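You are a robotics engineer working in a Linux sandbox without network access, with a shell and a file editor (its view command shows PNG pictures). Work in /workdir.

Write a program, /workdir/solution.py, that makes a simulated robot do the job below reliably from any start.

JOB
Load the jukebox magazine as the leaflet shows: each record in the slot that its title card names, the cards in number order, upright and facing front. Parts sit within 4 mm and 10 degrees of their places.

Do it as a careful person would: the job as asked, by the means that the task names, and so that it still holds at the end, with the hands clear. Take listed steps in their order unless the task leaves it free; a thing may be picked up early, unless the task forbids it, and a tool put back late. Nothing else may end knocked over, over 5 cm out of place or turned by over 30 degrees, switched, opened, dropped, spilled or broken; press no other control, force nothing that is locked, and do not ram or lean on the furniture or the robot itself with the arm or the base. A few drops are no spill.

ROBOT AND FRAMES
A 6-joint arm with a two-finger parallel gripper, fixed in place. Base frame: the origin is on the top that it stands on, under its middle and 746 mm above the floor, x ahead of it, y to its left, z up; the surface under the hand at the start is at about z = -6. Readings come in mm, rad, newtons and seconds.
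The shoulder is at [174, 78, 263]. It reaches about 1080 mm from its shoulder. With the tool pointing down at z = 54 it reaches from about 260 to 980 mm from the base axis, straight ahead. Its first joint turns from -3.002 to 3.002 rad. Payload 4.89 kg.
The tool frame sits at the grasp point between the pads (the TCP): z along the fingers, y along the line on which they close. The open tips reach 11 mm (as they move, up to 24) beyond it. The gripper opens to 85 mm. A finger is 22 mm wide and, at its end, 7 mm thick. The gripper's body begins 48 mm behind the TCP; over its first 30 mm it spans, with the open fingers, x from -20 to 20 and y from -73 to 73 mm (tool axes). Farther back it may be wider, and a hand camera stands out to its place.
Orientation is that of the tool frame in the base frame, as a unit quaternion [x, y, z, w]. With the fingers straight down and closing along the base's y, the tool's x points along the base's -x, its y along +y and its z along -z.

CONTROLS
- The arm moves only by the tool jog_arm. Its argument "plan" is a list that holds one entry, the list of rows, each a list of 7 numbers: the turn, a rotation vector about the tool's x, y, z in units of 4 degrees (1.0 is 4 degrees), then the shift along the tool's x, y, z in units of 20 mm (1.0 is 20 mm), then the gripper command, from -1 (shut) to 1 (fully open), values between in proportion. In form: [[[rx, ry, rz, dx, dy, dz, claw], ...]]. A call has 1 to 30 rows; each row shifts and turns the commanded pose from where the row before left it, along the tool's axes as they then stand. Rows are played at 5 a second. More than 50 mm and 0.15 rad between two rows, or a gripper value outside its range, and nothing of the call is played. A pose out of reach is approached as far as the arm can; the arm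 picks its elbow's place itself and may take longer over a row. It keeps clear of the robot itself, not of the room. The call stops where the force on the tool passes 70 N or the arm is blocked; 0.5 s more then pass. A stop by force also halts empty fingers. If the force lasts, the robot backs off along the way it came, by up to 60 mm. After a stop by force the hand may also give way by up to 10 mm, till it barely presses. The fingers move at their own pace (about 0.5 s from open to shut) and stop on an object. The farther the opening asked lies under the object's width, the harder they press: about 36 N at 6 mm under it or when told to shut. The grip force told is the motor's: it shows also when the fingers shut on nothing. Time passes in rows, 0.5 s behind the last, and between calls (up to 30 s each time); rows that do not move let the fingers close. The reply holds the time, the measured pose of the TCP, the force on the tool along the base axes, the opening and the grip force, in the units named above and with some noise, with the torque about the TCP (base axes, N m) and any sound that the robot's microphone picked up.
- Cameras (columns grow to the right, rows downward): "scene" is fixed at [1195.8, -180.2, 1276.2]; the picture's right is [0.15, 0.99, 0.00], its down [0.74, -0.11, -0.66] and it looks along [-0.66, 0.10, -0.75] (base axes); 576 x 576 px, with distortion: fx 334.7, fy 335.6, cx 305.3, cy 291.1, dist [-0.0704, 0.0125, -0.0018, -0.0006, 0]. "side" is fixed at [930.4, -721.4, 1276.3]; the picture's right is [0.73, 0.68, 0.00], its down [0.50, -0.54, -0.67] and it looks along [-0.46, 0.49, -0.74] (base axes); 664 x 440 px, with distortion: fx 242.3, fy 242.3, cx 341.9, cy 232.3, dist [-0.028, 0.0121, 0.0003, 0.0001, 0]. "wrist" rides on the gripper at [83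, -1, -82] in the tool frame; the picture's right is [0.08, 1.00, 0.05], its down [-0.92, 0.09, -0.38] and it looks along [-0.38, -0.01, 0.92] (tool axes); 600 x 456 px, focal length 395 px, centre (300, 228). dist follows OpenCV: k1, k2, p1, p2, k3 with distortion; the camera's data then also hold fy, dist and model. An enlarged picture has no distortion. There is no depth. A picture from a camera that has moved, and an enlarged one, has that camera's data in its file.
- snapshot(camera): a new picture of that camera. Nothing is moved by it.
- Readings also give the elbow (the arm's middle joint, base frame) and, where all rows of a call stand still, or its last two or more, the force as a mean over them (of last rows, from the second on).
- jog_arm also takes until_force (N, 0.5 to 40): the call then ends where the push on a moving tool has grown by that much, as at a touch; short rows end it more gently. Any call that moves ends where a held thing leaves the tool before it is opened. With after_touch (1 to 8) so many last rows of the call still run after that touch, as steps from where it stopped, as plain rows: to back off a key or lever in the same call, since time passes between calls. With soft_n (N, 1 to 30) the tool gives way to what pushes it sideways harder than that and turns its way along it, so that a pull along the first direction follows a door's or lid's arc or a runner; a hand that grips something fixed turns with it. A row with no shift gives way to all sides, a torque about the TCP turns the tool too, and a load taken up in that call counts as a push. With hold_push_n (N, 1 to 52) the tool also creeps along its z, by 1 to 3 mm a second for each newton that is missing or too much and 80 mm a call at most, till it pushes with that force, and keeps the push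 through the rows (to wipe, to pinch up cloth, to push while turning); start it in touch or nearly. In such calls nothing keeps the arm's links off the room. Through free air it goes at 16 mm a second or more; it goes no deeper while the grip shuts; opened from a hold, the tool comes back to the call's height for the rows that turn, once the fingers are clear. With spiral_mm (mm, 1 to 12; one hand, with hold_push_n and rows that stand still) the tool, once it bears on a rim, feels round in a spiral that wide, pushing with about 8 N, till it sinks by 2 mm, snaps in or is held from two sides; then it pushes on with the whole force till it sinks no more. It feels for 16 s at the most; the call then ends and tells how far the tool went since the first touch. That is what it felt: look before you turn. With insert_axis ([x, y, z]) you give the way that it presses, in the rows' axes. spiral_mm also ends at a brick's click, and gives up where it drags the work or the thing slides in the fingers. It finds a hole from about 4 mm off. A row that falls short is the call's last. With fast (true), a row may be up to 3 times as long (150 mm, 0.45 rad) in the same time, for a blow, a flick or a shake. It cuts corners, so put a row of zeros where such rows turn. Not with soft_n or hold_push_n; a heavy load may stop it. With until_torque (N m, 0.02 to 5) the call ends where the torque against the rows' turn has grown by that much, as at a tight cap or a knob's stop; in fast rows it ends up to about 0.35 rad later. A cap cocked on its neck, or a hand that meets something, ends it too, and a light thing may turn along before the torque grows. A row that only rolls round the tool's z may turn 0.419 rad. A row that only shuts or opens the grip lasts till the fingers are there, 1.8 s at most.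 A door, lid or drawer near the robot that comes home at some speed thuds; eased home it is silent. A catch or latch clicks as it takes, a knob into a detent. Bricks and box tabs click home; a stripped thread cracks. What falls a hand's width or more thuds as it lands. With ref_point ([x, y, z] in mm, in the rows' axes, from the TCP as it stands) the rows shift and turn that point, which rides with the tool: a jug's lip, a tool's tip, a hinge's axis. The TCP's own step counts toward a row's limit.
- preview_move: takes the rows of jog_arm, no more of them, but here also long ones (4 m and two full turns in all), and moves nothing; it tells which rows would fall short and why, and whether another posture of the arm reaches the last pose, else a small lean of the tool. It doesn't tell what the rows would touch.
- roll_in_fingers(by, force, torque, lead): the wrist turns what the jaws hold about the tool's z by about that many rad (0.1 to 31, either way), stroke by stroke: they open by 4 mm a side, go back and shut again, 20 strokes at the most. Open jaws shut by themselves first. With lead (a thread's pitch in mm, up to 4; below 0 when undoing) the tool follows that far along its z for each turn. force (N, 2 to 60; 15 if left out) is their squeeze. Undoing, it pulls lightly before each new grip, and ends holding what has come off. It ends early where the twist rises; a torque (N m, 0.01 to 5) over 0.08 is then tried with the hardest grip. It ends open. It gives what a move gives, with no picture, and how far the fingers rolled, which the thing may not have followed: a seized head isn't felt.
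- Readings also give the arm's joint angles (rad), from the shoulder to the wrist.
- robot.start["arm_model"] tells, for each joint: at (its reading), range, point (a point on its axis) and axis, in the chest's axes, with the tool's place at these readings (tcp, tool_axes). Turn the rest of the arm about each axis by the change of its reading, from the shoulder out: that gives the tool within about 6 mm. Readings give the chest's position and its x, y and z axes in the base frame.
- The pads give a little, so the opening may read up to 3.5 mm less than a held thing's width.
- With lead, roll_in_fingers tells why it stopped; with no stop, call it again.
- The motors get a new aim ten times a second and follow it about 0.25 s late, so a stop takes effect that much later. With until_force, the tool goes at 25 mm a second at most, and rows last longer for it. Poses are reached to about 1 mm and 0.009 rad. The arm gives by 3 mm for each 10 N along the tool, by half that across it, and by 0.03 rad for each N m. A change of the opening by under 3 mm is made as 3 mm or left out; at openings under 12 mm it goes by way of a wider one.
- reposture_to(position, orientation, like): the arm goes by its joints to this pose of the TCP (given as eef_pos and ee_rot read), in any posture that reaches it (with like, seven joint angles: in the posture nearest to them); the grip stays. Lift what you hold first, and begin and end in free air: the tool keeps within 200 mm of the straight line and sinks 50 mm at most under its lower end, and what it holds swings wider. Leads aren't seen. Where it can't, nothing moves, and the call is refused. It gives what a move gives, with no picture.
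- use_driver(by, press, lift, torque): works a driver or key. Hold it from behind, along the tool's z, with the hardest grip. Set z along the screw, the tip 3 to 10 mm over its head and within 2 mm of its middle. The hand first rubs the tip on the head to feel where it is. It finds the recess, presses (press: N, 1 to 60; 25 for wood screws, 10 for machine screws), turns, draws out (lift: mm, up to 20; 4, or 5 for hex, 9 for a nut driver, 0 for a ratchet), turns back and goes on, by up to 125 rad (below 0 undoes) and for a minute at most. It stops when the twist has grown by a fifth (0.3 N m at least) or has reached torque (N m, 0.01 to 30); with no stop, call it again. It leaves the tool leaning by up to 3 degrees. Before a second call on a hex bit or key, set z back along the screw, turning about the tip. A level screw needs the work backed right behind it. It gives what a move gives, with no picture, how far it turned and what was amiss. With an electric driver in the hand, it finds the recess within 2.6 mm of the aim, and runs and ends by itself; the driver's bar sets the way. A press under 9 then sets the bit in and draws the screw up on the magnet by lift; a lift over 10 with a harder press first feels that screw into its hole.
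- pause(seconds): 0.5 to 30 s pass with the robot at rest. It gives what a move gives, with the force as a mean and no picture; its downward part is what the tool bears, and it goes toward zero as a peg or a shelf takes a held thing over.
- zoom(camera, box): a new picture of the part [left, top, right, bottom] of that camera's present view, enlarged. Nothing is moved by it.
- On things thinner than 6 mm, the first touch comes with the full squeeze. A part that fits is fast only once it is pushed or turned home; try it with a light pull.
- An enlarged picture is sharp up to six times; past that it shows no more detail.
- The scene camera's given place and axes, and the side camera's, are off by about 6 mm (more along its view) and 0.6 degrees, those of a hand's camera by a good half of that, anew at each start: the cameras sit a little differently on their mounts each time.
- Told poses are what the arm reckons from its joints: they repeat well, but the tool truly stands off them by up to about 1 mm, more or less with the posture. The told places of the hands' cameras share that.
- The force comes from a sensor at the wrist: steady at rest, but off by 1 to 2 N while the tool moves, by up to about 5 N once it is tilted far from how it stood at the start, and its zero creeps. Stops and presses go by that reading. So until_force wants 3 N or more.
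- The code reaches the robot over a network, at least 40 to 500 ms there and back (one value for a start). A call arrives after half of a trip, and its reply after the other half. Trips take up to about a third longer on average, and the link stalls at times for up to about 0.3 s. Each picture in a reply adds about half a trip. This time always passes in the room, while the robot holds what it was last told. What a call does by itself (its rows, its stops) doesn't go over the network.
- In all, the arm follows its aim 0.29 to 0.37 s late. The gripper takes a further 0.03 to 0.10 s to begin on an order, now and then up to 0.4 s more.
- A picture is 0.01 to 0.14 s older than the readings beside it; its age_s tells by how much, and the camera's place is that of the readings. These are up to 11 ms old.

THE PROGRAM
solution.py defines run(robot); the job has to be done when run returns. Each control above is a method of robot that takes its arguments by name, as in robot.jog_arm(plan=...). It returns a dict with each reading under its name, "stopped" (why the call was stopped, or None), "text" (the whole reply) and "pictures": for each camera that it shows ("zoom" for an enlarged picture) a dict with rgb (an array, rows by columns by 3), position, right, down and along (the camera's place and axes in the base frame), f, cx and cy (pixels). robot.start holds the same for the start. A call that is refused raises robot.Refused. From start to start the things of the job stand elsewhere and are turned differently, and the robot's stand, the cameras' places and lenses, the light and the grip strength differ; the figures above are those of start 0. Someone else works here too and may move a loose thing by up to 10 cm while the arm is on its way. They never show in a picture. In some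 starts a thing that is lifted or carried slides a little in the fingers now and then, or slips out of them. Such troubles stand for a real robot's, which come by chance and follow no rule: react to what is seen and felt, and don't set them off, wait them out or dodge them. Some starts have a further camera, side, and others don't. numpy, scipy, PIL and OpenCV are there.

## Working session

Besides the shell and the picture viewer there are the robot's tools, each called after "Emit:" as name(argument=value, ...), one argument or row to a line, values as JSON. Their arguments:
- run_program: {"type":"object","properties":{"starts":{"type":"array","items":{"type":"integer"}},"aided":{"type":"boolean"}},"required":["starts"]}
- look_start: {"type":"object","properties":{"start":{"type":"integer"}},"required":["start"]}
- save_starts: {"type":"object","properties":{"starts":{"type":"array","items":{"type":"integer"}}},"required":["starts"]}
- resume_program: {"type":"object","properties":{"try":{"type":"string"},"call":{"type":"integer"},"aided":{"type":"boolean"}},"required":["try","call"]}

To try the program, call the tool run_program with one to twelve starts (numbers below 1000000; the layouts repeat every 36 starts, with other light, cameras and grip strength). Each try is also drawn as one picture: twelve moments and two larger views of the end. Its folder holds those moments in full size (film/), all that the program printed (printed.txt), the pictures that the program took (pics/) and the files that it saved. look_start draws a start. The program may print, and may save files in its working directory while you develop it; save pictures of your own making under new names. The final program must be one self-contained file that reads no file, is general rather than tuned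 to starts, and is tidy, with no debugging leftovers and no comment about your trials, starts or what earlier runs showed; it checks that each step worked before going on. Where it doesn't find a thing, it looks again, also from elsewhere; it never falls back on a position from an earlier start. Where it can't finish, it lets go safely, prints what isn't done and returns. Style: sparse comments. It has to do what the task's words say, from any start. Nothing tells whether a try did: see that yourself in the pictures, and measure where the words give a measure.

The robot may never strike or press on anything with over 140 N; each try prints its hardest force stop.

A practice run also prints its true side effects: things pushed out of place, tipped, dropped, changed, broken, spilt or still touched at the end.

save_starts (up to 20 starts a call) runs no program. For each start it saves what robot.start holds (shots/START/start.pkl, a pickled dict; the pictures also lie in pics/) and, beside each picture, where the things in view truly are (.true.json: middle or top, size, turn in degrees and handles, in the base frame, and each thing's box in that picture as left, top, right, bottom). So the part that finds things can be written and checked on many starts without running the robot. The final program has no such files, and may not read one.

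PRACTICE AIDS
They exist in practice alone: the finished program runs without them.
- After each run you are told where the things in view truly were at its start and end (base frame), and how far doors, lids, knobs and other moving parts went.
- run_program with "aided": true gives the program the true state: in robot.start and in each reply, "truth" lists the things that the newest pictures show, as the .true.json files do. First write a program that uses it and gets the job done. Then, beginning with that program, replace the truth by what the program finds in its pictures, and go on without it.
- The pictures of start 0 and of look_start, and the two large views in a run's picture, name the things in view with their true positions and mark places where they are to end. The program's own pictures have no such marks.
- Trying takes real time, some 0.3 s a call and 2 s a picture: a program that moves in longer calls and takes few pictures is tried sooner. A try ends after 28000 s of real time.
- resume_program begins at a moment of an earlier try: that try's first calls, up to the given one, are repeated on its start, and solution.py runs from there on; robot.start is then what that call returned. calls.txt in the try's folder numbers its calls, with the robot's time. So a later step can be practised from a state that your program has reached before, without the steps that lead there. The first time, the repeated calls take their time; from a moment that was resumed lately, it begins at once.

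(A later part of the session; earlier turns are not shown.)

```bash
cd /workdir && dev/ls.sh runs/023_* ; wc -l src/*; cat dev/build.sh dev/wrap.py dev/expF.py dev/ls.sh
```

```text
== 023_start11 860.7 s ok max 2.7mm 6deg
   purC: "slip" @P(-177,-111,15|-4,-9,0 e2) LAY @P(1,-190,1|-0,-10,-0 e2) STAND @P(-179,-99,49|-10,2,0 e3) REGRIP
== 023_start18 754.1 s ok max 3.2mm 6deg
   greC: "slip" @P(-52,0,27|0,0,10 e0)
== 023_start2 611.1 s ok max 2.0mm 6deg
== 023_start22 761.6 s ok max 2.8mm 6deg
   yelC: "slip" @(-134,-271,1|-0,10,0 e0) STAND @P(-177,-93,50|-10,-2,0 e1) REGRIP
== 023_start4 833.7 s NOT DONE ['red card ', 'yellow ca', 'green car', 'blue card', 'orange ca', 'purple ca'] max 443.3mm 14deg
   redC: "slip" @(-44,33,14|0,10,3 e0) DRAG @(55,31,13|-0,9,4 e1) DRAG @P(54,31,14|0,-10,-2 e1) DRAG @P(55,10,25|0,-5,-9 e15) !CRASH Traceback (most recent call last):
== 023_start7 720.8 s ok max 2.1mm 6deg
== 023_start8 1152.7 s ok max 2.2mm 6deg
   redR: "slip" @P(-587,62,100|0,-0,10 e2)
   bluR: "slip" @P(-597,28,101|0,-0,10 e2)
   greC: "slip" @P(-243,-109,17|3,-9,2 e0) LAY @P(-2,-192,2|-0,-10,-0 e1) STAND @P(-219,-97,50|-10,1,0 e1) REGRIP "slip" @P(-254,-104,17|4,-9,0 e1) LAY "slip" @P(1,-192,2|0,-10,-0 e1) STAND @P(-220,-103,49|-10,2,-0 e1) REGRIP
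  130 src/a_head.py
  106 src/b_mag.py
  115 src/c_rec.py
   78 src/d_card.py
  112 src/e_fall.py
   58 src/k_room.py
  145 src/m_arm.py
  303 src/p_site.py
  355 src/q_job.py
 1402 total
#!/bin/bash
# build.sh [extra files appended]
cd /workdir; cat src/[a-y]_*.py "$@" > solution.py; python3 -c "import solution" && wc -l solution.py


# ---- development wrapper: logging only ----
import builtins, json, sys, traceback
np.set_printoptions(suppress=True, precision=1, linewidth=220)
class G: T = {}; meta = []; clock = 0; job = None
def log(*a):
    with open('log.txt', 'a') as f: builtins.print('%6.1f' % G.clock, *a, file=f)
def print(*a):
    log('PRINT', *a)
def callers():
    out, f = [], sys._getframe(2)
    while f:
        n = f.f_code.co_name
        if f.f_globals is globals() and n not in ('inner', 'run', 'call', 'picture', 'look', '<listcomp>'): out.append(n)
        f = f.f_back
    return '/'.join(out[::-1])
def tname(p): return p.name.replace('card', 'title card')
def tmag():
    m = G.T.get('record magazine')
    if not m: return G.job.magazine
    s = (m['size'][0] + m['size'][1]) / (271 + 234.2); yaw = np.radians(m['yaw'])
    if G.job.magazine is not None and abs(wrap(G.job.magazine.yaw - yaw)) < 0.015: yaw = G.job.magazine.yaw
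    return Frame(np.array(m['centre']) + about_z(yaw) @ [0, -40.2 * s, 28.3 * s], yaw, s)
class Spy:
    def __init__(self, robot):
        self._r = robot; self.start = {k: v for k, v in robot.start.items() if k != 'truth'}; self.Refused = robot.Refused
        self._note(robot.start)
    def _note(self, r):
        G.clock = r.get('clock', G.clock); G.gf = getattr(G, 'gf', [])[-1:] + [r.get('grip_force')]
        if G.job and getattr(G.job, 'arm', None) and G.job.arm.held_width and r.get('grip_width', 99) < G.job.arm.held_width - 0.35: log('WIDTH', r['grip_width'], G.job.arm.held_width, r['grip_force'])
        for t in r.get('truth', []):
            o = G.T.get(t['name'])
            if o and ('magazine' in t['name']) and np.linalg.norm(np.subtract(o['centre'], t['centre'])) > 1.8: log('MOVED', t['name'], o['centre'], t['centre'])
            G.T[t['name']] = t
    def __getattr__(self, name):
        def call(**k):
            r = getattr(self._r, name)(**k); self._note(r)
            if name in ('zoom', 'snapshot'):
                j = G.job; M = j.magazine
                G.meta.append(dict(tag=callers(), part=getattr(G, 'part', ''), pos=j.arm.pose.origin.tolist(), axes=j.arm.pose.axes.tolist(), truth=dict(G.T), mount=j.eyes.mount.tolist(), table=j.table,
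                                   mag=M and [*M.origin, M.yaw, M.scale], holder=j.holder and [*j.holder.origin, j.holder.yaw, j.holder.scale], grip=getattr(getattr(G, 'p', None), 'grip', None), parts={str(p.name): [p.colour.tolist(), p.frame.origin.tolist(), p.frame.axes.tolist(), p.home.origin.tolist(), p.home.axes.tolist()] for p in j.records + j.cards}))
            if r.get('stopped') and 'until_force' not in k: log('STOP', callers(), r['stopped'])
            for l in r['text'].split('\n'):
                if name == 'jog_arm' and not l.startswith(('clock', 'eef', 'ee_', 'contact_force:', 'ft_', 'grip_', 'joint', 'elbow', 'chest', 'mean f', 'stop')) and 'as much as was asked' not in l: log('NOTE', l)
            return {k: v for k, v in r.items() if k != 'truth'}
        return call
def hook(owner, name, after, before=None):
    d = owner if isinstance(owner, dict) else None
    if (name not in d) if d else not hasattr(owner, name): return
    f = d[name] if d else getattr(owner, name)
    def inner(*a, **k):
        if before: before(*a, **k)
        r = f(*a, **k)
        try: after(r, *a, **k)
        except Exception as e: log('hook failed', name, repr(e))
        return r
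    if d: d[name] = inner
    else: setattr(owner, name, inner)
def true_of(p):
    t = G.T.get(tname(p))
    return t and (np.array(t['centre']), t['tilt'], t['yaw'])
def state(p):
    t, M = true_of(p), tmag()
    return t and f'true {M.local(t[0]) - p.place.origin} tilt {t[1]} yaw {np.degrees(wrap(np.radians(t[2]) - M.yaw)):.0f}'
def where(p):
    t, M = true_of(p), tmag()
    return t and f'at {M.local(t[0])} home{p.home.local(t[0])} tilt {t[1]} yaw {np.degrees(wrap(np.radians(t[2]) - M.yaw)):.0f}'
def setpart(j, p, *a, **k): G.part = p.name; G.p = p
def inhand():
    t = true_of(G.p)
    return t and f'inhand {G.job.arm.pose.local(t[0])} tilt {t[1]}'
g = globals()
hook(g, 'guess_magazine', lambda r, v: log('guess %.2f' % r[0], r[1].origin))
hook(g, 'calibrate', lambda r, *a: log('calib', tmag().local(r[0].origin) if 'record magazine' in G.T else '', 's %.3f' % r[0].scale, r[1][:3], np.degrees(r[1][3:]), 'rms %.2f' % r[2], 'table %.1f' % a[2], G.T.get('record magazine', {}).get('foot_top_z')))
hook(g, 'refit_magazine', lambda r, v, p, o: log('  refit', callers().split('/')[0], np.isfinite(p[:, 0]).sum(), o.local(r.origin)[:2], '%.2f' % np.degrees(r.yaw - o.yaw)))
def _fit(r, *a, **k): G.support = r[1]
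hook(g, 'fit_outline', _fit)
def _survey(parts):
    for p in parts:
        t = true_of(p); log('found', p.name, p.number, t and p.frame.local(t[0]), p.colour)
hook(Site, 'survey_cards', lambda r, j: _survey(j.cards))
hook(Site, 'survey_records', lambda r, j: _survey(j.records))
hook(g, 'load', lambda *a: None, lambda j, p: (setpart(j, p), p.done or log('LOAD', p.name)))
def _check(r, j, p, *a):
    s = j.seat(p); log('CHECK', p.name, p.done, 'sup %.2f' % G.support, (p.frame.origin - s.origin) @ j.magazine.axes, Rot.from_matrix(s.axes.T @ p.frame.axes).as_rotvec(degrees=True), state(p))
for _n in ('check_record', 'check_card'): hook(Site, _n, _check)
def _located(r, j, p):
    t = true_of(p); log('LOCATED', p.name, 'printed' * int(p.printed), 'done' * int(p.done), 'H', j.holder.local(p.frame.origin), 'up', (p.frame.axes[2] * 10), 'err', t and p.frame.origin - t[0], where(p))
for _n in ('locate_record', 'locate_card'): hook(Site, _n, _located)
hook(Site, 'inspect_card', lambda r, j, c, spot: log('  inspect', j.holder.local(spot)[:2], '%.2f' % r[0]))
def _held(r, j, v, c, f):
    t = true_of(c); log('  held', r[:2], 'true', t and f.local(t[0]), t and t[1]); G.meta[-1]['held'] = [f.origin.tolist(), f.axes.tolist()]
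hook(CardLoader, 'end_offset', _held)
hook(CardLoader, 'choose', lambda r, j, c, gs: log('  chose', r and ([i for i, x in enumerate(gs) if x is r][0], len(gs)), r and np.degrees(j.arm.coordinates(r.pose)[3:] - [j.bench.yaw, 0, 0]), r and '%.0f' % r.opening, r and r.grip and np.array(r.grip)))
for _n in ('lay', 'stand', 'drag', 'regrip'): hook(CardLoader, _n, lambda *a: None, lambda *a, n=_n: log(' ', n.upper()))
hook(Site, 'follow_magazine', lambda r, *a: r or log('  NOT FOLLOWED', callers()))
def _lower(j, seat, *a): G.seat = seat
hook(Arm, 'lower', lambda r, a, seat, *k: log('  lowered', r, (a.pose.origin - seat.origin) @ G.job.magazine.axes, inhand()), _lower)
hook(Arm, 'rest', lambda r, a: callers().endswith('lower') and log('  press', (a.pose.origin - G.seat.origin) @ G.job.magazine.axes, (r - G.free) @ G.job.magazine.axes))
hook(Arm, 'settle', lambda r, a: setattr(G, 'free', r))
hook(Arm, 'take', lambda r, a, w: log('  took', a.held_width, a.width, G.gf[-2:], '%.1f' % w, a.force, inhand()))
hook(Site, '__init__', lambda r, j, robot: None, lambda j, robot: setattr(G, 'job', j))
_run = run
def run(robot):
    try: _run(Spy(robot))
    except Exception: log('CRASH', traceback.format_exc())
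    for p in G.job.records + G.job.cards:
        if p.place is not None: log('FINAL', p.name, p.done, state(p))
    json.dump(G.meta, open('meta.json', 'w'))

TRIES = 10
_load = load
def load(loader, part):
    r = _load(loader, part)
    if not part.done: raise Trouble('experiment ends')
    return r
#!/bin/bash
# one line per troubled part
for d in "$@"; do python3 - $d <<'P'
import sys,re
L=open('/workdir/runs/'+sys.argv[1].split('/')[-1]+'/log.txt').read().split('\n'); out=[];cur=None
def nums(s): return ','.join('%.0f'%float(x) for x in s.split())
for l in L:
    w=l[7:].strip()
    if w.startswith('LOAD'): cur=[w[5:8]+w.split()[2][0].upper()+':']; out.append(cur); continue
    if cur is None:
        cur=['pre:']; out.append(cur)
    if w.startswith('LOCATED'):
        b=re.findall(r'\[([^]]*)\]',w); cur.append('@%s(%s|%s e%.0f)'%('P'*('printed' in w)+'D'*('done' in w),nums(b[0]),nums(b[1]),max(abs(float(x)) for x in b[2].split()) if len(b)>2 else -1))
    elif w.startswith('PRINT') and 'Not done' not in w: cur.append('"'+w.split(': ',1)[-1][:34].replace('it slipped out of the fingers','slip')+'"')
    elif w in('LAY','STAND','DRAG','REGRIP'): cur.append(w)
    elif w.startswith('DROPPED'): cur.append('(drop)')
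    elif w.startswith('CHECK') and 'False' in w: cur.append('CHECK-'+w[6:9])
    elif w.startswith('lowered False'): cur.append('high')
    elif w.startswith(('CRASH','MOVED','hook')) or w.startswith('NOTE') and 'out of reach' not in w and 'thud' not in w or w.startswith('STOP') and 'left the tool' not in w: cur.append('!'+w[:90])
bad=[l[13:22] for l in L if 'FINAL' in l and 'False' in l]
F=[re.search(r'true \[(.*)\] tilt (\d+)',l) for l in L if 'FINAL' in l]; F=[(sum(float(x)**2 for x in m[1].split())**.5,min(int(m[2]),abs(int(m[2])-90))) for m in F if m]
print('==',sys.argv[1].split('/')[-1],L[-2][:6].strip(),'s','NOT DONE %s'%bad if bad else 'ok','max %.1fmm %ddeg'%(max(f[0] for f in F),max(f[1] for f in F)) if F else '')
for c in out:
    if len(c)>1: print('  ',' '.join(c)[:700])
P
done
```

```bash
cd /workdir && cat src/m_arm.py src/q_job.py 2>/dev/null || ls src
```

```text
TIP = 24.0  # how far the shut fingers reach beyond the TCP
WRIST = (0, 0, -242)  # where the axes of the last two joints meet


def tool_axes(head, pitch=0.0, roll=0.0):
    """Fingers down, with the camera toward head; pitch leans the wrist to the camera's side."""
    return Rot.from_euler('ZYX', [head, pitch, np.pi + roll]).as_matrix()


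def face_grasp(part, x, z, lean=0.0):
    """Tool pose with the fingertips on the two faces of a part, at this point of it."""
    axes = part.axes @ tool_axes(0, lean)
    return Frame(part(x, 0, z) - TIP * axes[:, 2], axes)


class Arm:
    def __init__(self, robot):
        self.robot = robot
        self.claw, self.held_width = 1.0, 0.0
        self.pivot = np.add(robot.start['arm_model']['point'][0], robot.start['chest position'])
        self.read(robot.start)
        self.aim = self.pose

    def read(self, reply):
        self.pose = Frame(reply['eef_pos'], Rot.from_quat(reply['ee_rot']).as_matrix())
        self.force = np.array(reply.get('mean force', reply['contact_force']), float)
        self.width, self.stopped = reply['grip_width'], reply.get('stopped')
        if self.held_width and (self.width < self.held_width - 0.8 or 'left the tool' in str(self.stopped)):
            self.held_width, self.aim = 0.0, self.pose
            raise Slip('it slipped out of the fingers')

    def easy_head(self, pose):
        """The heading at which the last joint is in the middle of its range."""
        d = pose(WRIST) - self.pivot
        return np.pi + heading(d) - np.arcsin(min(1, 135 / np.hypot(d[0], d[1])))

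    def body(self, pose, opening):
        """Boxes round the hand, the wrist joints and the forearm with the tool at this pose."""
        axle = about_z(self.easy_head(pose)) @ [0, -1, 0]
        wrist = pose(WRIST) + 100 * unit(np.cross(axle, pose.axes[:, 2])) - 127 * axle
        span = wrist - self.pivot
        bend = np.arccos(min(1, (span @ span + 392 ** 2 - 425 ** 2) / (2 * 392 * np.linalg.norm(span))))
        along = Rot.from_rotvec(bend * axle).apply(-unit(span))
        forearm = Frame(wrist, np.column_stack([along, axle, np.cross(along, axle)]))
        return np.vstack([hand_boxes(pose, opening), boxes(forearm, (-45, 45, -60, 185, -45, 45), (0, 392, -48, 48, -48, 48))])

    def coordinates(self, pose):
        head, pitch, roll = Rot.from_matrix(pose.axes * [1, -1, -1]).as_euler('ZYX')
        easy = self.easy_head(pose)
        return np.r_[pose.origin, easy + wrap(head - easy), pitch, roll]

    def path(self, stops, step, turn=0.12):
        """The poses from the present aim through the stops, and the rows that lead to them."""
        poses, here = [self.aim], self.coordinates(self.aim)
        for there in map(self.coordinates, stops):
            way = there - here
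            count = int(np.ceil(max(np.linalg.norm(way[:3]) / step, np.linalg.norm(way[3:]) / turn, 1)))
            poses += [Frame(p[:3], tool_axes(*p[3:])) for p in np.linspace(here, there, count + 1)[1:]]
            here = there
        rows = [[*Rot.from_matrix(a.axes.T @ b.axes).as_rotvec(degrees=True) / 4, *a.local(b.origin) / 20, self.claw]
                for a, b in zip(poses, poses[1:])]
        return poses[1:], np.array(rows).tolist()

    def reaches(self, *stops):
        return 'would fall short' not in self.robot.preview_move(plan=[self.path(stops, 300, 0.8)[1]])['text']

    def travel(self, *stops, step=45.0, **options):
        """Goes through the poses in straight lines; tells whether the last was reached."""
        poses, rows = self.path(stops, step)
        for first in range(0, len(rows), 30):
            reply = self.robot.jog_arm(plan=[rows[first:first + 30]], **options)
            self.aim = poses[first:first + 30][-1]
            self.read(reply)
            twist = Rot.from_matrix(self.aim.axes.T @ self.pose.axes).magnitude()
            if self.stopped or np.linalg.norm(self.pose.origin - self.aim.origin) > 5 or twist > 0.04:
                self.aim = self.pose
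                return False
        return True

    def move(self, *stops, **options):
        if not self.travel(*stops, **options):
            raise Trouble(f'the arm did not get there ({self.stopped or "out of reach"})')

    def fly(self, pose):
        """Goes as near to a pose in free air as it can, swinging wide if the robot's own body is in the way."""
        if not self.travel(pose) and not self.stopped:
            wide = self.aim + 110 * unit((self.aim.origin - self.pivot) * [1, 1, 0])
            self.travel(wide, Frame(wide.origin, pose.axes), pose)
        if self.stopped:
            raise Trouble(f'the arm was stopped ({self.stopped})')

    def rest(self):
        self.read(self.robot.pause(seconds=0.5))
        return self.force

    def settle(self):
        """Rests in free air and takes the arm's standing error into account from here on."""
        self.rest()
        twist = Rot.from_matrix(self.aim.axes.T @ self.pose.axes).as_rotvec()
        self.aim = Frame((self.aim.origin + self.pose.origin) / 2, self.aim.axes @ Rot.from_rotvec(twist / 2).as_matrix())
        return self.force

    def touch(self, limit, force=4):
        """Feels its way toward a pose until something is met."""
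        if self.travel(limit, step=1.5, until_force=force) or not self.stopped:
            raise Trouble('nothing was felt where something should be')
        return self.pose

    def lower(self, seat, margin):
        """Lowers the held part until it bears within margin of its seat, stepping aside as a chamfer pushes it."""
        free = self.settle()
        for attempt in range(6):
            height = self.touch(seat + -8 * UP).origin[2]
            if height - seat.origin[2] < margin:
                return True
            self.move(self.aim + -2.5 * UP)
            push = self.rest() - free
            if np.hypot(*push[:2]) > 1.0:
                seat += 0.8 * unit(push * [1, 1, 0])
            elif push[2] > 3:
                seat += (-1) ** attempt * (attempt + 1) * seat.axes[:, 1]
            else:
                continue
            self.move(seat.at_height(height + 3))
        return False

    def open(self, opening):
        self.claw, self.held_width = opening / 42.5 - 1, 0.0
        self.read(self.robot.jog_arm(plan=[[[0] * 6 + [self.claw]]]))

    def take(self, width):
        """Closes the fingers on a part of this width, then eases them to a gentle grip."""
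        opening = width - 3 if width > 6 else 0
        self.open(opening)
        felt = self.width
        if not opening + 1 < felt < width + 3:
            raise Trouble('the fingers did not close on it')
        self.open(max(felt - 1.6, 0.4))
        self.held_width = felt

    def withdraw(self):
        """Loosens the fingers and draws them back."""
        self.open(min(self.width + 7, 85))
        self.travel(self.aim + -30 * self.aim.axes[:, 2], step=6, until_force=20)

TRIES = 16
ROUNDS = 3


class RecordLoader:
    def __init__(self, site):
        self.site, self.arm, self.eyes = site, site.arm, site.eyes
        self.parts, self.locate, self.check = site.records, site.locate_record, site.check_record

    @staticmethod
    def grasp(frame):
        lean, radius = 0.35, RECORD_RADIUS - 32 / frame.scale
        return face_grasp(frame, radius * np.sin(lean), radius * np.cos(lean), lean)

    def fetch(self, record):
        arm, grasp = self.arm, self.grasp(record.frame)
        arm.open(24 if abs(self.site.magazine.local(grasp.origin)[0]) > 130 else 12)
        arm.fly(grasp + -90 * grasp.axes[:, 2])
        rim = self.eyes.picture().sample(record.frame(RECORD_TOP.points[28:50, None] + grid(0, np.arange(-3, 3.1, 0.5), 0)))
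        if likeness(rim, record.colour).max(1).mean() < 0.4:
            raise Trouble('it is no longer where it was')
        arm.move(grasp + -42 * grasp.axes[:, 2])
        arm.move(grasp, step=5, until_force=8)
        arm.take(2.0)

    def lift(self, record, *onward):
        """Lifts the record over the others, and carries it on at that height."""
        arm, seat = self.arm, self.site.seat(record)
        height = self.grasp(seat).origin[2] + 2 * RECORD_RADIUS * seat.scale + 45
        start = [arm.aim + rise * UP for rise in (10, 25, 45, 70) if arm.aim.origin[2] + rise < height]
        arm.move(*start, *(pose.at_height(height) for pose in (arm.aim, *onward)), step=40)

    def put(self, frame):
        arm, seat = self.arm, self.grasp(frame)
        arm.move(seat.at_height(arm.aim.origin[2]), seat + 100 * UP, step=30)
        arm.travel(seat + 25 * UP, step=4, until_force=5)
        if not arm.lower(seat, 42):
            raise Trouble('it does not go into the slot')
        arm.open(9)
        arm.move(arm.aim + -45 * seat.axes[:, 2], step=15)

    def insert(self, record):
        site, magazine = self.site, self.site.magazine
        self.lift(record, Frame(magazine(record.place.origin[0] / 2, -30, 0), tool_axes(magazine.yaw - np.pi / 2, 0.05)))
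        if not site.follow_magazine(self.eyes.picture(magazine.origin, 260)):
            site.refind_magazine(490)
        self.put(site.seat(record))

    def put_away(self, record):
        self.lift(record)
        self.put(record.home)


# A way to take a card: the tool's pose, the way it comes in, the opening before and after, and
# for a grasp by the faces its grip (place along the card, lean, depth).
Grasp = namedtuple('Grasp', 'pose way opening width grip', defaults=(0, 0, None))
DEPTH = 16
OTHER_GRIPS = [(x, lean, depth) for depth in (DEPTH, 10, 6) for lean in (0, -0.35, 0.35, -0.7, 0.7, -1.05, 1.05)
               for x in (-13, 13, -26, 26)]


def grip_pose(frame, grip):
    x, lean, depth = grip
    return face_grasp(frame, x, CARD[2] / 2 - depth / frame.scale, lean)


def by_faces(frame, grips, openings=(20, 10)):
    poses = [(grip_pose(frame, grip), grip) for grip in grips]
    return [Grasp(pose, pose.axes[:, 2], opening, CARD[1], grip) for opening in openings for pose, grip in poses]


def by_edges(frame, x, lean, spare, ease=0.0):
    """Fingertips beside the long edges of a card whose y points down; ease lets the hand stay more upright than the card."""
    slope = np.clip(np.arcsin(frame.axes[2, 2]), -ease, ease)
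    level, width = frame.turned(np.pi / 2 - slope, 0, 0), frame.scale * (CARD[2] * np.cos(slope) + CARD[1] * abs(slope))
    axes = level.axes @ tool_axes(0, lean)
    corner = level(x, 0, CARD[1] / 2 - CARD[2] / 2 * abs(np.sin(slope)))
    pose = Frame(corner - axes @ [11 * np.sign(lean), 0, tip_reach(width + spare)], axes)
    return Grasp(pose, -level.axes[:, 2], width + spare, width, None)


class CardLoader:
    def __init__(self, site):
        self.site, self.arm, self.eyes = site, site.arm, site.eyes
        self.parts, self.locate, self.check = site.cards, site.locate_card, site.check_card
        self.bench, self.in_vain = None, []

    def vacant(self, frame, card):
        return clearance(card_box(frame), np.vstack([card_box(other.frame) for other in self.parts if other is not card])) > 0

    def free_bench(self, card):
        """The frame of a card that stands on a bare part of the table."""
        holder, things = self.site.holder, self.site.obstacles(card)[1:]
        frames = [Frame(holder(x, y, CARD[2] / 2), holder.axes, holder.scale) for x, y in [(0, -190), (-40, -260), (-160, -240)]]
        return max(frames, key=lambda frame: min(30, round(clearance(card_box(frame), things))))

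    def grips(self, card):
        """Grips with which the hand, which is wider than the rails, comes down between two records."""
        seat, records = self.site.seat(card), np.vstack([record_boxes(self.site.seat(record)) for record in self.site.records])
        grips = [(x, lean, DEPTH) for lean in sorted(np.arange(-8, 5) * 0.05, key=abs) for x in (CARD[0] / 6, -CARD[0] / 6)]
        room = {grip: min(6, clearance(hand_boxes(grip_pose(seat, grip), 10), records)) for grip in grips}
        return [grip for grip in sorted(grips, key=room.get, reverse=True) if room[grip] > max(room.values()) - 2]

    def room(self, grasp, obstacles):
        if grasp.pose.axes[2, 2] > -0.05 or abs(wrap(grasp.pose.yaw - self.arm.easy_head(grasp.pose))) > 2.8:
            return -99
        return clearance(np.vstack([self.arm.body(grasp.pose + -back * grasp.way, grasp.opening) for back in (0, 15, 45)]), obstacles)

    def untried(self, pose):
        return all(np.linalg.norm(pose.origin - other.origin) > 18 or np.linalg.norm(pose.axes - other.axes) > 0.7 for other in self.in_vain)

    def choose(self, card, grasps):
        """The first of the grasps with ample room, else the one with the most; None if none will do."""
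        obstacles = self.site.obstacles(card)
        rooms = [min(3, round(self.room(grasp, obstacles))) for grasp in grasps]
        for i in sorted(range(len(grasps)), key=lambda i: -rooms[i])[:40]:
            pose, way = grasps[i][:2]
            if rooms[i] >= 1 and self.arm.reaches(pose + -45 * way, pose + 5 * way):
                return grasps[i]
        return None

    def glide(self, card, goal):
        """Goes over to a pose no higher than the hand, and the card if it is held, must."""
        arm, obstacles = self.arm, self.site.obstacles(card)

        def free(pose):
            held = [card_box(card.frame.carried(arm.pose, pose))] if arm.held_width else []
            return clearance(np.vstack([arm.body(pose, arm.width), *held]), obstacles) > 12

        for height in goal.origin[2] + np.arange(0, 300, 15):
            stops = arm.aim.at_height(max(height, arm.aim.origin[2])), goal.at_height(height)
            if all(map(free, arm.path(stops, 20)[0][len(arm.path(stops[:1], 20)[0]) - 1:])):
                break
        start = arm.pose
        try:
            if not arm.travel(*stops, goal, step=20 if arm.held_width else 35):
                arm.move(goal, step=5, until_force=8)
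        finally:
            if arm.held_width:
                card.frame = card.frame.carried(start, arm.pose)

    def grab(self, card, grasps):
        """Takes the card in one of these ways; tells whether any had room."""
        arm, grasp = self.arm, self.choose(card, [grasp for grasp in grasps if self.untried(grasp.pose)])
        if grasp is None:
            return False
        self.in_vain.append(grasp.pose)
        arm.open(grasp.opening)
        self.glide(card, grasp.pose + -45 * grasp.way)
        rim = card.frame(grid(np.arange(-38, 39, 4), np.arange(-3, 3.1, 0.5), [18, -18]))
        if likeness(self.eyes.picture().sample(rim), card.colour).max((1, 2)).mean() < 0.55:
            raise Trouble('it is no longer where it was')
        arm.move(grasp.pose + -(grasp.grip[2] + 4 if grasp.grip else 6) * grasp.way, step=5, until_force=8)
        arm.travel(grasp.pose + (0 if grasp.grip else 6) * grasp.way, step=4 if grasp.grip else 1.5, until_force=5)
        if (arm.pose.origin - grasp.pose.origin) @ grasp.way < (-3 if grasp.grip else 0):
            raise Trouble('a finger came down on something')
        arm.take(grasp.width)
        card.grip, self.in_vain = grasp.grip, []
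        card.frame += grasp.pose.axes[:, 1] * grasp.pose.local(arm.pose.origin)[1]
        return True

    def fetch(self, card):
        """Takes the card upright, or brings a fallen card one step nearer to that."""
        if not self.vacant(self.site.seat(card), card):
            raise Lost('another card is in its pocket')
        frame, grips, self.bench = card.frame, self.grips(card), self.free_bench(card)
        self.arm.fly(Frame(frame.at_height(self.site.magazine(0, 0, 200)[2]).origin, tool_axes(self.bench.yaw, -0.2)))
        lying = [flip for flip in flipped(frame) if flip.axes[2, 1] < -0.4]
        ends = flipped(frame)[1:2] if card.printed else lying
        if card.printed and (self.grab(card, by_faces(frame, grips, (20,))) or self.grab(card, by_faces(frame, OTHER_GRIPS))):
            if card.grip not in grips or frame.axes[2, 2] < 0.97:
                self.regrip(card)
        elif self.grab(card, [by_edges(end, 26, 0, 12, 0.15) for end in ends if frame.origin[2] < self.site.table + 2]):
            self.stand(card)
        elif self.grab(card, [by_edges(flip, x, lean, spare, ease) for ease in (0.15, 0.35) for spare in (12, 6) for lean in (0, -0.45)
                              for x in (0, 16, -16, 32, -32) for flip in lying] + sum((by_faces(flip, OTHER_GRIPS) for flip in flipped(frame)), [])):
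            self.lay(card)
        else:
            self.drag(card)

    def set_down(self, card, frames):
        """Lets the held card go at the first of these places that has room."""
        arm = self.arm
        put = self.choose(card, [Grasp(arm.pose.carried(card.frame, frame) + 5 * UP, -UP, arm.width + 12) for frame in frames])
        if put is None:
            raise Trouble('there is no room to set it down')
        self.glide(card, put.pose + 25 * UP)
        arm.settle()
        start = arm.pose
        arm.travel(put.pose + -3.5 * UP, step=2, until_force=4)
        card.frame = card.frame.carried(start, arm.pose)
        arm.open(put.opening)
        arm.travel(arm.aim + -35 * arm.aim.axes[:, 2], step=7)
        arm.move(Frame(arm.aim.origin + 110 * UP, tool_axes(put.pose.yaw, arm.coordinates(put.pose)[4] / 3.5)))

    def lay(self, card):
        """Lays the held card on the bare table, or lets it tip over there, face up if the hand allows."""
        frames = [self.bench.turned(0, 0, yaw).turned(*tilt * np.array(axis)).turned(side * np.pi / 2, 0, 0)
                  for side in (-1, 1) for yaw in (0, np.pi) for tilt in (0, 0.5, 1.0, 1.36)
                  for axis in ([1, 0, 0], [-1, 0, 0], [0, 1, 0], [0, -1, 0])]
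        self.set_down(card, [frame.at_height(self.site.table + half_height(frame)) for frame in frames])

    def stand(self, card):
        """Stands a card that is held by its edges on end in a free pocket or slot, where its faces can be taken."""
        magazine, holder = self.site.magazine, self.site.holder
        places = [(magazine, x + 12, y, z - CARD[2] / 2) for x, y, z in POCKETS[:2:-1]] + [(holder, x, y, 7.7) for x, y in HOLDER_SLOTS]
        feet = [Frame(thing(*place), thing.axes, thing.scale).turned(-0.12, 0, 0) for thing, *place in places]
        frames = [Frame(foot(0, 0, CARD[0] / 2), foot.axes, foot.scale).turned(0, np.pi / 2, 0) for foot in feet]
        self.set_down(card, [flip for frame in frames if self.vacant(frame, card) for flip in flipped(frame)])

    def drags(self, card):
        """Ways to slide the card off what it leans on, or to where the fingers fit beside it: merit, pose, shift."""
        frame, obstacles = min(flipped(card.frame), key=lambda flip: flip.axes[2, 1]), self.site.obstacles(card)
        downhill = frame.axes[:, 1] * [-1, -1, 0]
        slope, wedged = np.linalg.norm(downhill), min(0, clearance(card_box(frame, 2), obstacles)) - 1
        ways = [(thing.yaw + quarter * np.pi / 2, 30) for thing in (self.site.holder, self.site.magazine) for quarter in range(4)]
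        for (yaw, least), quarter in product(ways + [(heading(downhill), 10)] * int(slope > 0.2), range(4)):
            press = Frame(frame.origin + 8 * downhill + (TIP + 3 + 10 * slope) * UP, tool_axes(yaw + quarter * np.pi / 2))
            for length in range(0, 200 if self.untried(Frame(frame.origin, yaw)) else 0, 10):
                shift = about_z(yaw) @ [length, 0, 0]
                if self.room(Grasp(press + shift, -UP), obstacles) < 1 or clearance(card_box(frame + shift, 2), obstacles) < wedged:
                    break
                room = max(clearance(card_box(frame + shift), obstacles[1:]) - 30,
                           *(self.room(by_edges(frame + shift + 3 * UP, x, 0, 24, 0.35), obstacles) for x in (-16, 16)))
                if length >= least:
                    yield (min(room, 3) - length / 200 if room > 0 else length / 200 - 9) - least, press, shift
                if room >= 3 and length >= 40:
                    break

    def drag(self, card):
        """Slides the card under a fingertip, at first slowly, so that the tip can follow it down a slope."""
        arm, (_, press, shift) = self.arm, max(self.drags(card), key=lambda drag: drag[0], default=(0, None, None))
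        if press is None:
            raise Lost('the fingers cannot get at it')
        self.in_vain.append(Frame(card.frame.origin, heading(shift)))
        arm.open(0)
        self.glide(card, press + 45 * UP)
        arm.travel(press + 10 * UP, step=4, until_force=5)
        down, length = arm.touch(press + -25 * UP), np.linalg.norm(shift)
        stops = np.r_[np.arange(1, min(length, 22)), np.linspace(min(length, 22), length, 8)]
        arm.travel(*(down + stop * unit(shift) for stop in stops), until_force=25, hold_push_n=8)
        card.frame += shift

    def end_offset(self, view, card, frame):
        """How far the card's end on the camera's side is from that of this frame, along and across the card."""
        corner = min(grid(CARD[0] / 2 - 1, 0, [-CARD[2] / 2, CARD[2] / 2]), key=lambda corner: view.project(frame(corner))[1])
        xs, ys = np.arange(-14, 14, 0.2), np.arange(-6, 6.1, 0.2)
        colours, own = tint(np.nan_to_num(view.sample(frame(corner + grid(xs, ys, 0))))), tint(card.colour)
        colours = colours @ unit(own - own.mean())
        colours = np.maximum(colours - np.percentile(colours, 30, axis=1, keepdims=True), 0)
        amount = ndimage.gaussian_filter1d(colours.sum(1), 1.5)
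        end = np.cumprod(amount > amount.min() + 0.15 * max(np.ptp(amount), 10 * np.ptp(own))).sum()
        profile = colours[max(end - 20, 0):end + 1].sum(0) ** 2 + 1e-9
        return np.array([xs[end], profile @ ys / profile.sum(), 0])

    def regrip(self, card):
        """Stands the card on the table, which levels it, and shifts the loosened fingers to the right grip."""
        arm, stand = self.arm, grip_pose(self.bench, card.grip)
        self.glide(card, stand + 28 * UP)
        arm.touch(stand + -8 * UP, 12)
        arm.open(8)
        arm.travel(stand, step=3, until_force=8)
        along = self.end_offset(self.eyes.picture(), card, self.bench)[0]
        card.grip, card.frame = self.grips(card)[0], self.bench + along * self.bench.axes[:, 0]
        arm.move(grip_pose(card.frame, card.grip), step=4, until_force=8)
        arm.take(CARD[1])

    def insert(self, card):
        site, arm, magazine = self.site, self.arm, self.site.magazine
        height = grip_pose(self.bench.at_height(site.holder(0, 0, 85)[2]), card.grip).origin[2]
        axes = tool_axes(magazine.yaw, card.grip[1])
        out = Frame(magazine(magazine.local(arm.aim.origin)[0], -125, 0), axes)
        station = Frame(magazine(10, -125, 0), tool_axes(magazine.yaw, 0, 0.27))
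        arm.move(arm.aim + 8 * UP, arm.aim + 20 * UP, *(pose.at_height(height) for pose in (arm.aim, out, station)), step=35)
        if not site.follow_magazine(self.eyes.picture()):
            site.refind_magazine()
            station = Frame(site.magazine(0, -125, 310), axes)
            arm.move(station, station.at_height(height))
        hover = grip_pose(site.seat(card), card.grip).at_height(height)
        before = hover + -50 * site.magazine.axes[:, 1]
        arm.move(before, hover, step=25)
        view = self.eyes.picture()
        site.follow_magazine(view)
        seat = grip_pose(site.seat(card), card.grip)
        offset = self.end_offset(view, card, site.seat(card).carried(seat, arm.pose))
        if abs(offset[0]) < 4:
            seat += site.magazine.axes @ (offset * [-0.6, -1, 0])
            arm.travel(seat + 15 * UP, step=4, until_force=5)
            if arm.lower(seat, 3.5):
                # On its way out the front finger tips the card against the pocket's back wall.
                arm.open(9)
                arm.move(*(arm.aim + site.magazine.axes @ [0, y, z] for y, z in [(1, 8), (5.5, 10), (5.5, 24)]), step=5)
                return
        arm.move(hover, before, step=20)
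        card.frame = site.seat(card).carried(seat, arm.pose)
        self.regrip(card)
        raise Trouble('it had shifted in the fingers')

    put_away = lay


def load(loader, part):
    """Works on a part until it is seen in its place; tells whether it had to be handled."""
    arm, handled = loader.arm, False
    for _ in range(TRIES):
        try:
            if part.done:
                loader.check(part)
            if not (part.done or part.known or arm.held_width):
                loader.locate(part)
            part.known = False
            if not (part.done or arm.held_width):
                handled = True
                loader.fetch(part)
            if arm.held_width > 10:
                loader.put_away(part)
            elif arm.held_width:
                loader.insert(part)
                loader.check(part)
            if part.done:
                break
        except Lost as trouble:
            print(f'{part.name}: {trouble}')
            break
        except (Trouble, arm.robot.Refused) as trouble:
            print(f'{part.name}: {trouble}')
            if isinstance(trouble, Slip):
                part.frame += (arm.pose.origin - part.frame.origin) * [1, 1, 0]
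            if not arm.held_width:
                arm.withdraw()
    if arm.held_width:
        loader.put_away(part)
    return handled


def run(robot):
    site = Site(robot)
    try:
        site.find_magazine()
        site.survey_cards()
        site.survey_records()
        steps = [(loader, part) for loader in (RecordLoader(site), CardLoader(site)) for part in loader.parts]
        for _ in range(ROUNDS):
            if not any([load(loader, part) for loader, part in steps]):
                break
    except (Trouble, robot.Refused) as trouble:
        print(f'The job is not finished: {trouble}')
    for part in site.records + site.cards:
        if not part.done:
            print(f'Not done: the {part.name} is not in its place')
    try:
        site.stand_clear()
    except (Trouble, robot.Refused) as trouble:
        print(f'The hand is not clear: {trouble}')
```

```bash
cd /workdir && sed -n '/LOAD red card/,$p' runs/023_start4/log.txt | cut -c1-230 | head -90; grep -c WIDTH runs/023_*/log.txt; grep -h WIDTH runs/023_*/log.txt | head -30
```

```text
 331.9 LOAD red card
 335.3   chose (0, 2) [-0.2 -5.9 -0. ] 20 [13.3 -0.1 16. ]
 347.1   took 3.1 3.1 [18.7, 18.9] 3.0 [ 0.8 -0.6  0.1] inhand [-11.6   0.5  24.7] tilt 0
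 349.1 WIDTH 0.0 3.1 17.6
 349.1 STOP load/load/insert/move/travel stopped in row 7: the held thing left the tool; the commanded pose is now the measured one
 349.1 PRINT red card: it slipped out of the fingers
 372.4   inspect [-49. -21.] 0.88
 396.3   inspect [ 52. -35.] 0.39
 417.4   inspect [-52.  35.] 0.90
 427.4   refit load 10 [-0.3  0.5] 0.02
 427.4 LOCATED red card   H [-43.9  32.9  13.5] up [0.1 9.5 3.1] err [ 0.1 -0.5 -0.3] at [228.1  72.7 -47.2] home[  8.7 -22.1 -13.4] tilt 105 yaw 2
 430.7   chose None None None None
 430.7   chose None None None None
 430.7   DRAG
 473.3   inspect [105.9  32.9] 0.84
 498.4   inspect [-52. -35.] 0.31
 519.6   inspect [ 52. -35.] 0.78
 540.7   inspect [-52.  35.] 0.59
 562.0   inspect [52. 35.] 0.64
 587.4 NOTE out of reach, approached as far as the arm can: row 16 (row 16: joint 3 at its end (1 is at the shoulder); short by 46.0 mm and 0.0 rad)
 588.5 NOTE out of reach, approached as far as the arm can: row 1 (row 1: joint 3 at its end (1 is at the shoulder); short by 36.0 mm and 0.0 rad)
 593.9   refit load 10 [0.3 0. ] 0.01
 593.9 LOCATED red card   H [54.6 31.  13. ] up [-0.2  9.3  3.6] err [-0.1 -0.4 -0.8] at [325.8  80.7 -47.2] home[107.  -23.8 -13.7] tilt 105 yaw 11
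 597.2   chose None None None None
 597.2   chose None None None None
 597.2   DRAG
 635.8   inspect [104.5  31. ] 0.82
 660.8   inspect [-52. -35.] 0.32
 682.1   inspect [ 52. -35.] 0.94
 692.8   refit load 10 [ 0.  -0.3] 0.02
 692.8 LOCATED red card printed  H [54.3 30.9 14.2] up [ 0.2 -9.7 -2.3] err [ 0.1 -0.6  0.4] at [325.9  80.6 -47.2] home[107.  -23.8 -13.7] tilt 105 yaw 11
 696.0   chose None None None None
 696.0   chose None None None None
 696.0   chose None None None None
 696.0   chose None None None None
 696.0   DRAG
 732.1   inspect [-95.4  30.9] 0.27
 756.0   inspect [-52. -35.] 0.33
 777.2   inspect [ 52. -35.] 0.80
 798.8   inspect [-52.  35.] 0.52
 820.0   inspect [52. 35.] 0.83
 830.4   refit load 10 [0.  0.3] -0.00
 830.4 LOCATED red card printed  H [54.6  9.7 25.1] up [ 0.1 -5.1 -8.6] err [15.4 14.1 11.3] at [325.9  80.7 -47.2] home[107.  -23.8 -13.7] tilt 104 yaw 11
 833.7   chose None None None None
 833.7   chose None None None None
 833.7   chose None None None None
 833.7 CRASH Traceback (most recent call last):
  File "solution.py", line 1508, in run
    try: _run(Spy(robot))
         ~~~~^^^^^^^^^^^^
  File "solution.py", line 1392, in run
    if not any([load(loader, part) for loader, part in steps]):
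                ~~~~^^^^^^^^^^^^^^
  File "solution.py", line 1517, in load
    r = _load(loader, part)
  File "solution.py", line 1456, in inner
    r = f(*a, **k)
  File "solution.py", line 1362, in load
    loader.fetch(part)
    ~~~~~~~~~~~~^^^^^^
  File "solution.py", line 1223, in fetch
    elif self.grab(card, [by_edges(flip, x, lean, spare, ease) for ease in (0.15, 0.35) for spare in (12, 6) for lean in (0, -0.45)
         ~~~~~~~~~^^^^^^^^^^^^^^^^^^^^^^^^^^^^^^^^^^^^^^^^^^^^^^^^^^^^^^^^^^^^^^^^^^^^^^^^^^^^^^^^^^^^^^^^^^^^^^^^^^^^^^^^^^^^^^^^^
                          for x in (0, 16, -16, 32, -32) for flip in lying] + sum((by_faces(flip, OTHER_GRIPS) for flip in flipped(frame)), [])):
                          ^^^^^^^^^^^^^^^^^^^^^^^^^^^^^^^^^^^^^^^^^^^^^^^^^^^^^^^^^^^^^^^^^^^^^^^^^^^^^^^^^^^^^^^^^^^^^^^^^^^^^^^^^^^^^^^^^^^^^^
  File "solution.py", line 1192, in grab
    arm, grasp = self.arm, self.choose(card, [grasp for grasp in grasps if self.untried(grasp.pose)])
                           ~~~~~~~~~~~^^^^^^^^^^^^^^^^^^^^^^^^^^^^^^^^^^^^^^^^^^^^^^^^^^^^^^^^^^^^^^^
  File "solution.py", line 1456, in inner
    r = f(*a, **k)
  File "solution.py", line 1163, in choose
    rooms = [min(3, round(self.room(grasp, obstacles))) for grasp in grasps]
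                    ~~~~~^^^^^^^^^^^^^^^^^^^^^^^^^^^^^
ValueError: cannot convert float NaN to integer

 833.7 FINAL red record True true [ 1.6  0.7 -0.5] tilt 89 yaw -90
 833.7 FINAL yellow record True true [-0.1  0.4 -0.5] tilt 90 yaw -90
 833.7 FINAL green record True true [-1.4  0.6 -0.5] tilt 91 yaw -90
 833.7 FINAL blue record True true [ 0.4  0.1 -0.5] tilt 90 yaw -90
 833.7 FINAL orange record True true [-0.8  0.7 -0.5] tilt 90 yaw -90
 833.7 FINAL purple record True true [-1.1  0.6 -0.5] tilt 90 yaw -90
 833.7 FINAL red card False true [413.9 106.7 -39.6] tilt 104 yaw 11
 833.7 FINAL yellow card False true [332.2  21.5 -25.7] tilt 0 yaw 6
 833.7 FINAL green card False true [135.8  61.8 -25.7] tilt 12 yaw 6
 833.7 FINAL blue card False true [409.3 170.2  -1.8] tilt 0 yaw 6
 833.7 FINAL orange card False true [326.5 114.8  -1.8] tilt 0 yaw 6
 833.7 FINAL purple card False true [141.2  49.9  -1.8] tilt 0 yaw 6
runs/023_start11/log.txt:1
runs/023_start18/log.txt:1
runs/023_start2/log.txt:2
runs/023_start22/log.txt:1
runs/023_start4/log.txt:1
runs/023_start7/log.txt:0
runs/023_start8/log.txt:5
 566.7 WIDTH 2.1 3.6 0.0
 425.9 WIDTH 0.0 3.1 57.8
 374.9 WIDTH 3.1 3.5 23.4
 462.6 WIDTH 3.1 3.5 23.3
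 364.0 WIDTH 0.0 3.2 74.2
 349.1 WIDTH 0.0 3.1 17.6
 102.2 WIDTH 0.0 2.0 33.8
 256.8 WIDTH 0.0 2.0 33.9
 509.6 WIDTH 0.0 2.6 32.7
 720.1 WIDTH 0.0 2.6 33.7
 784.6 WIDTH 33.3 35.3 0.0
```

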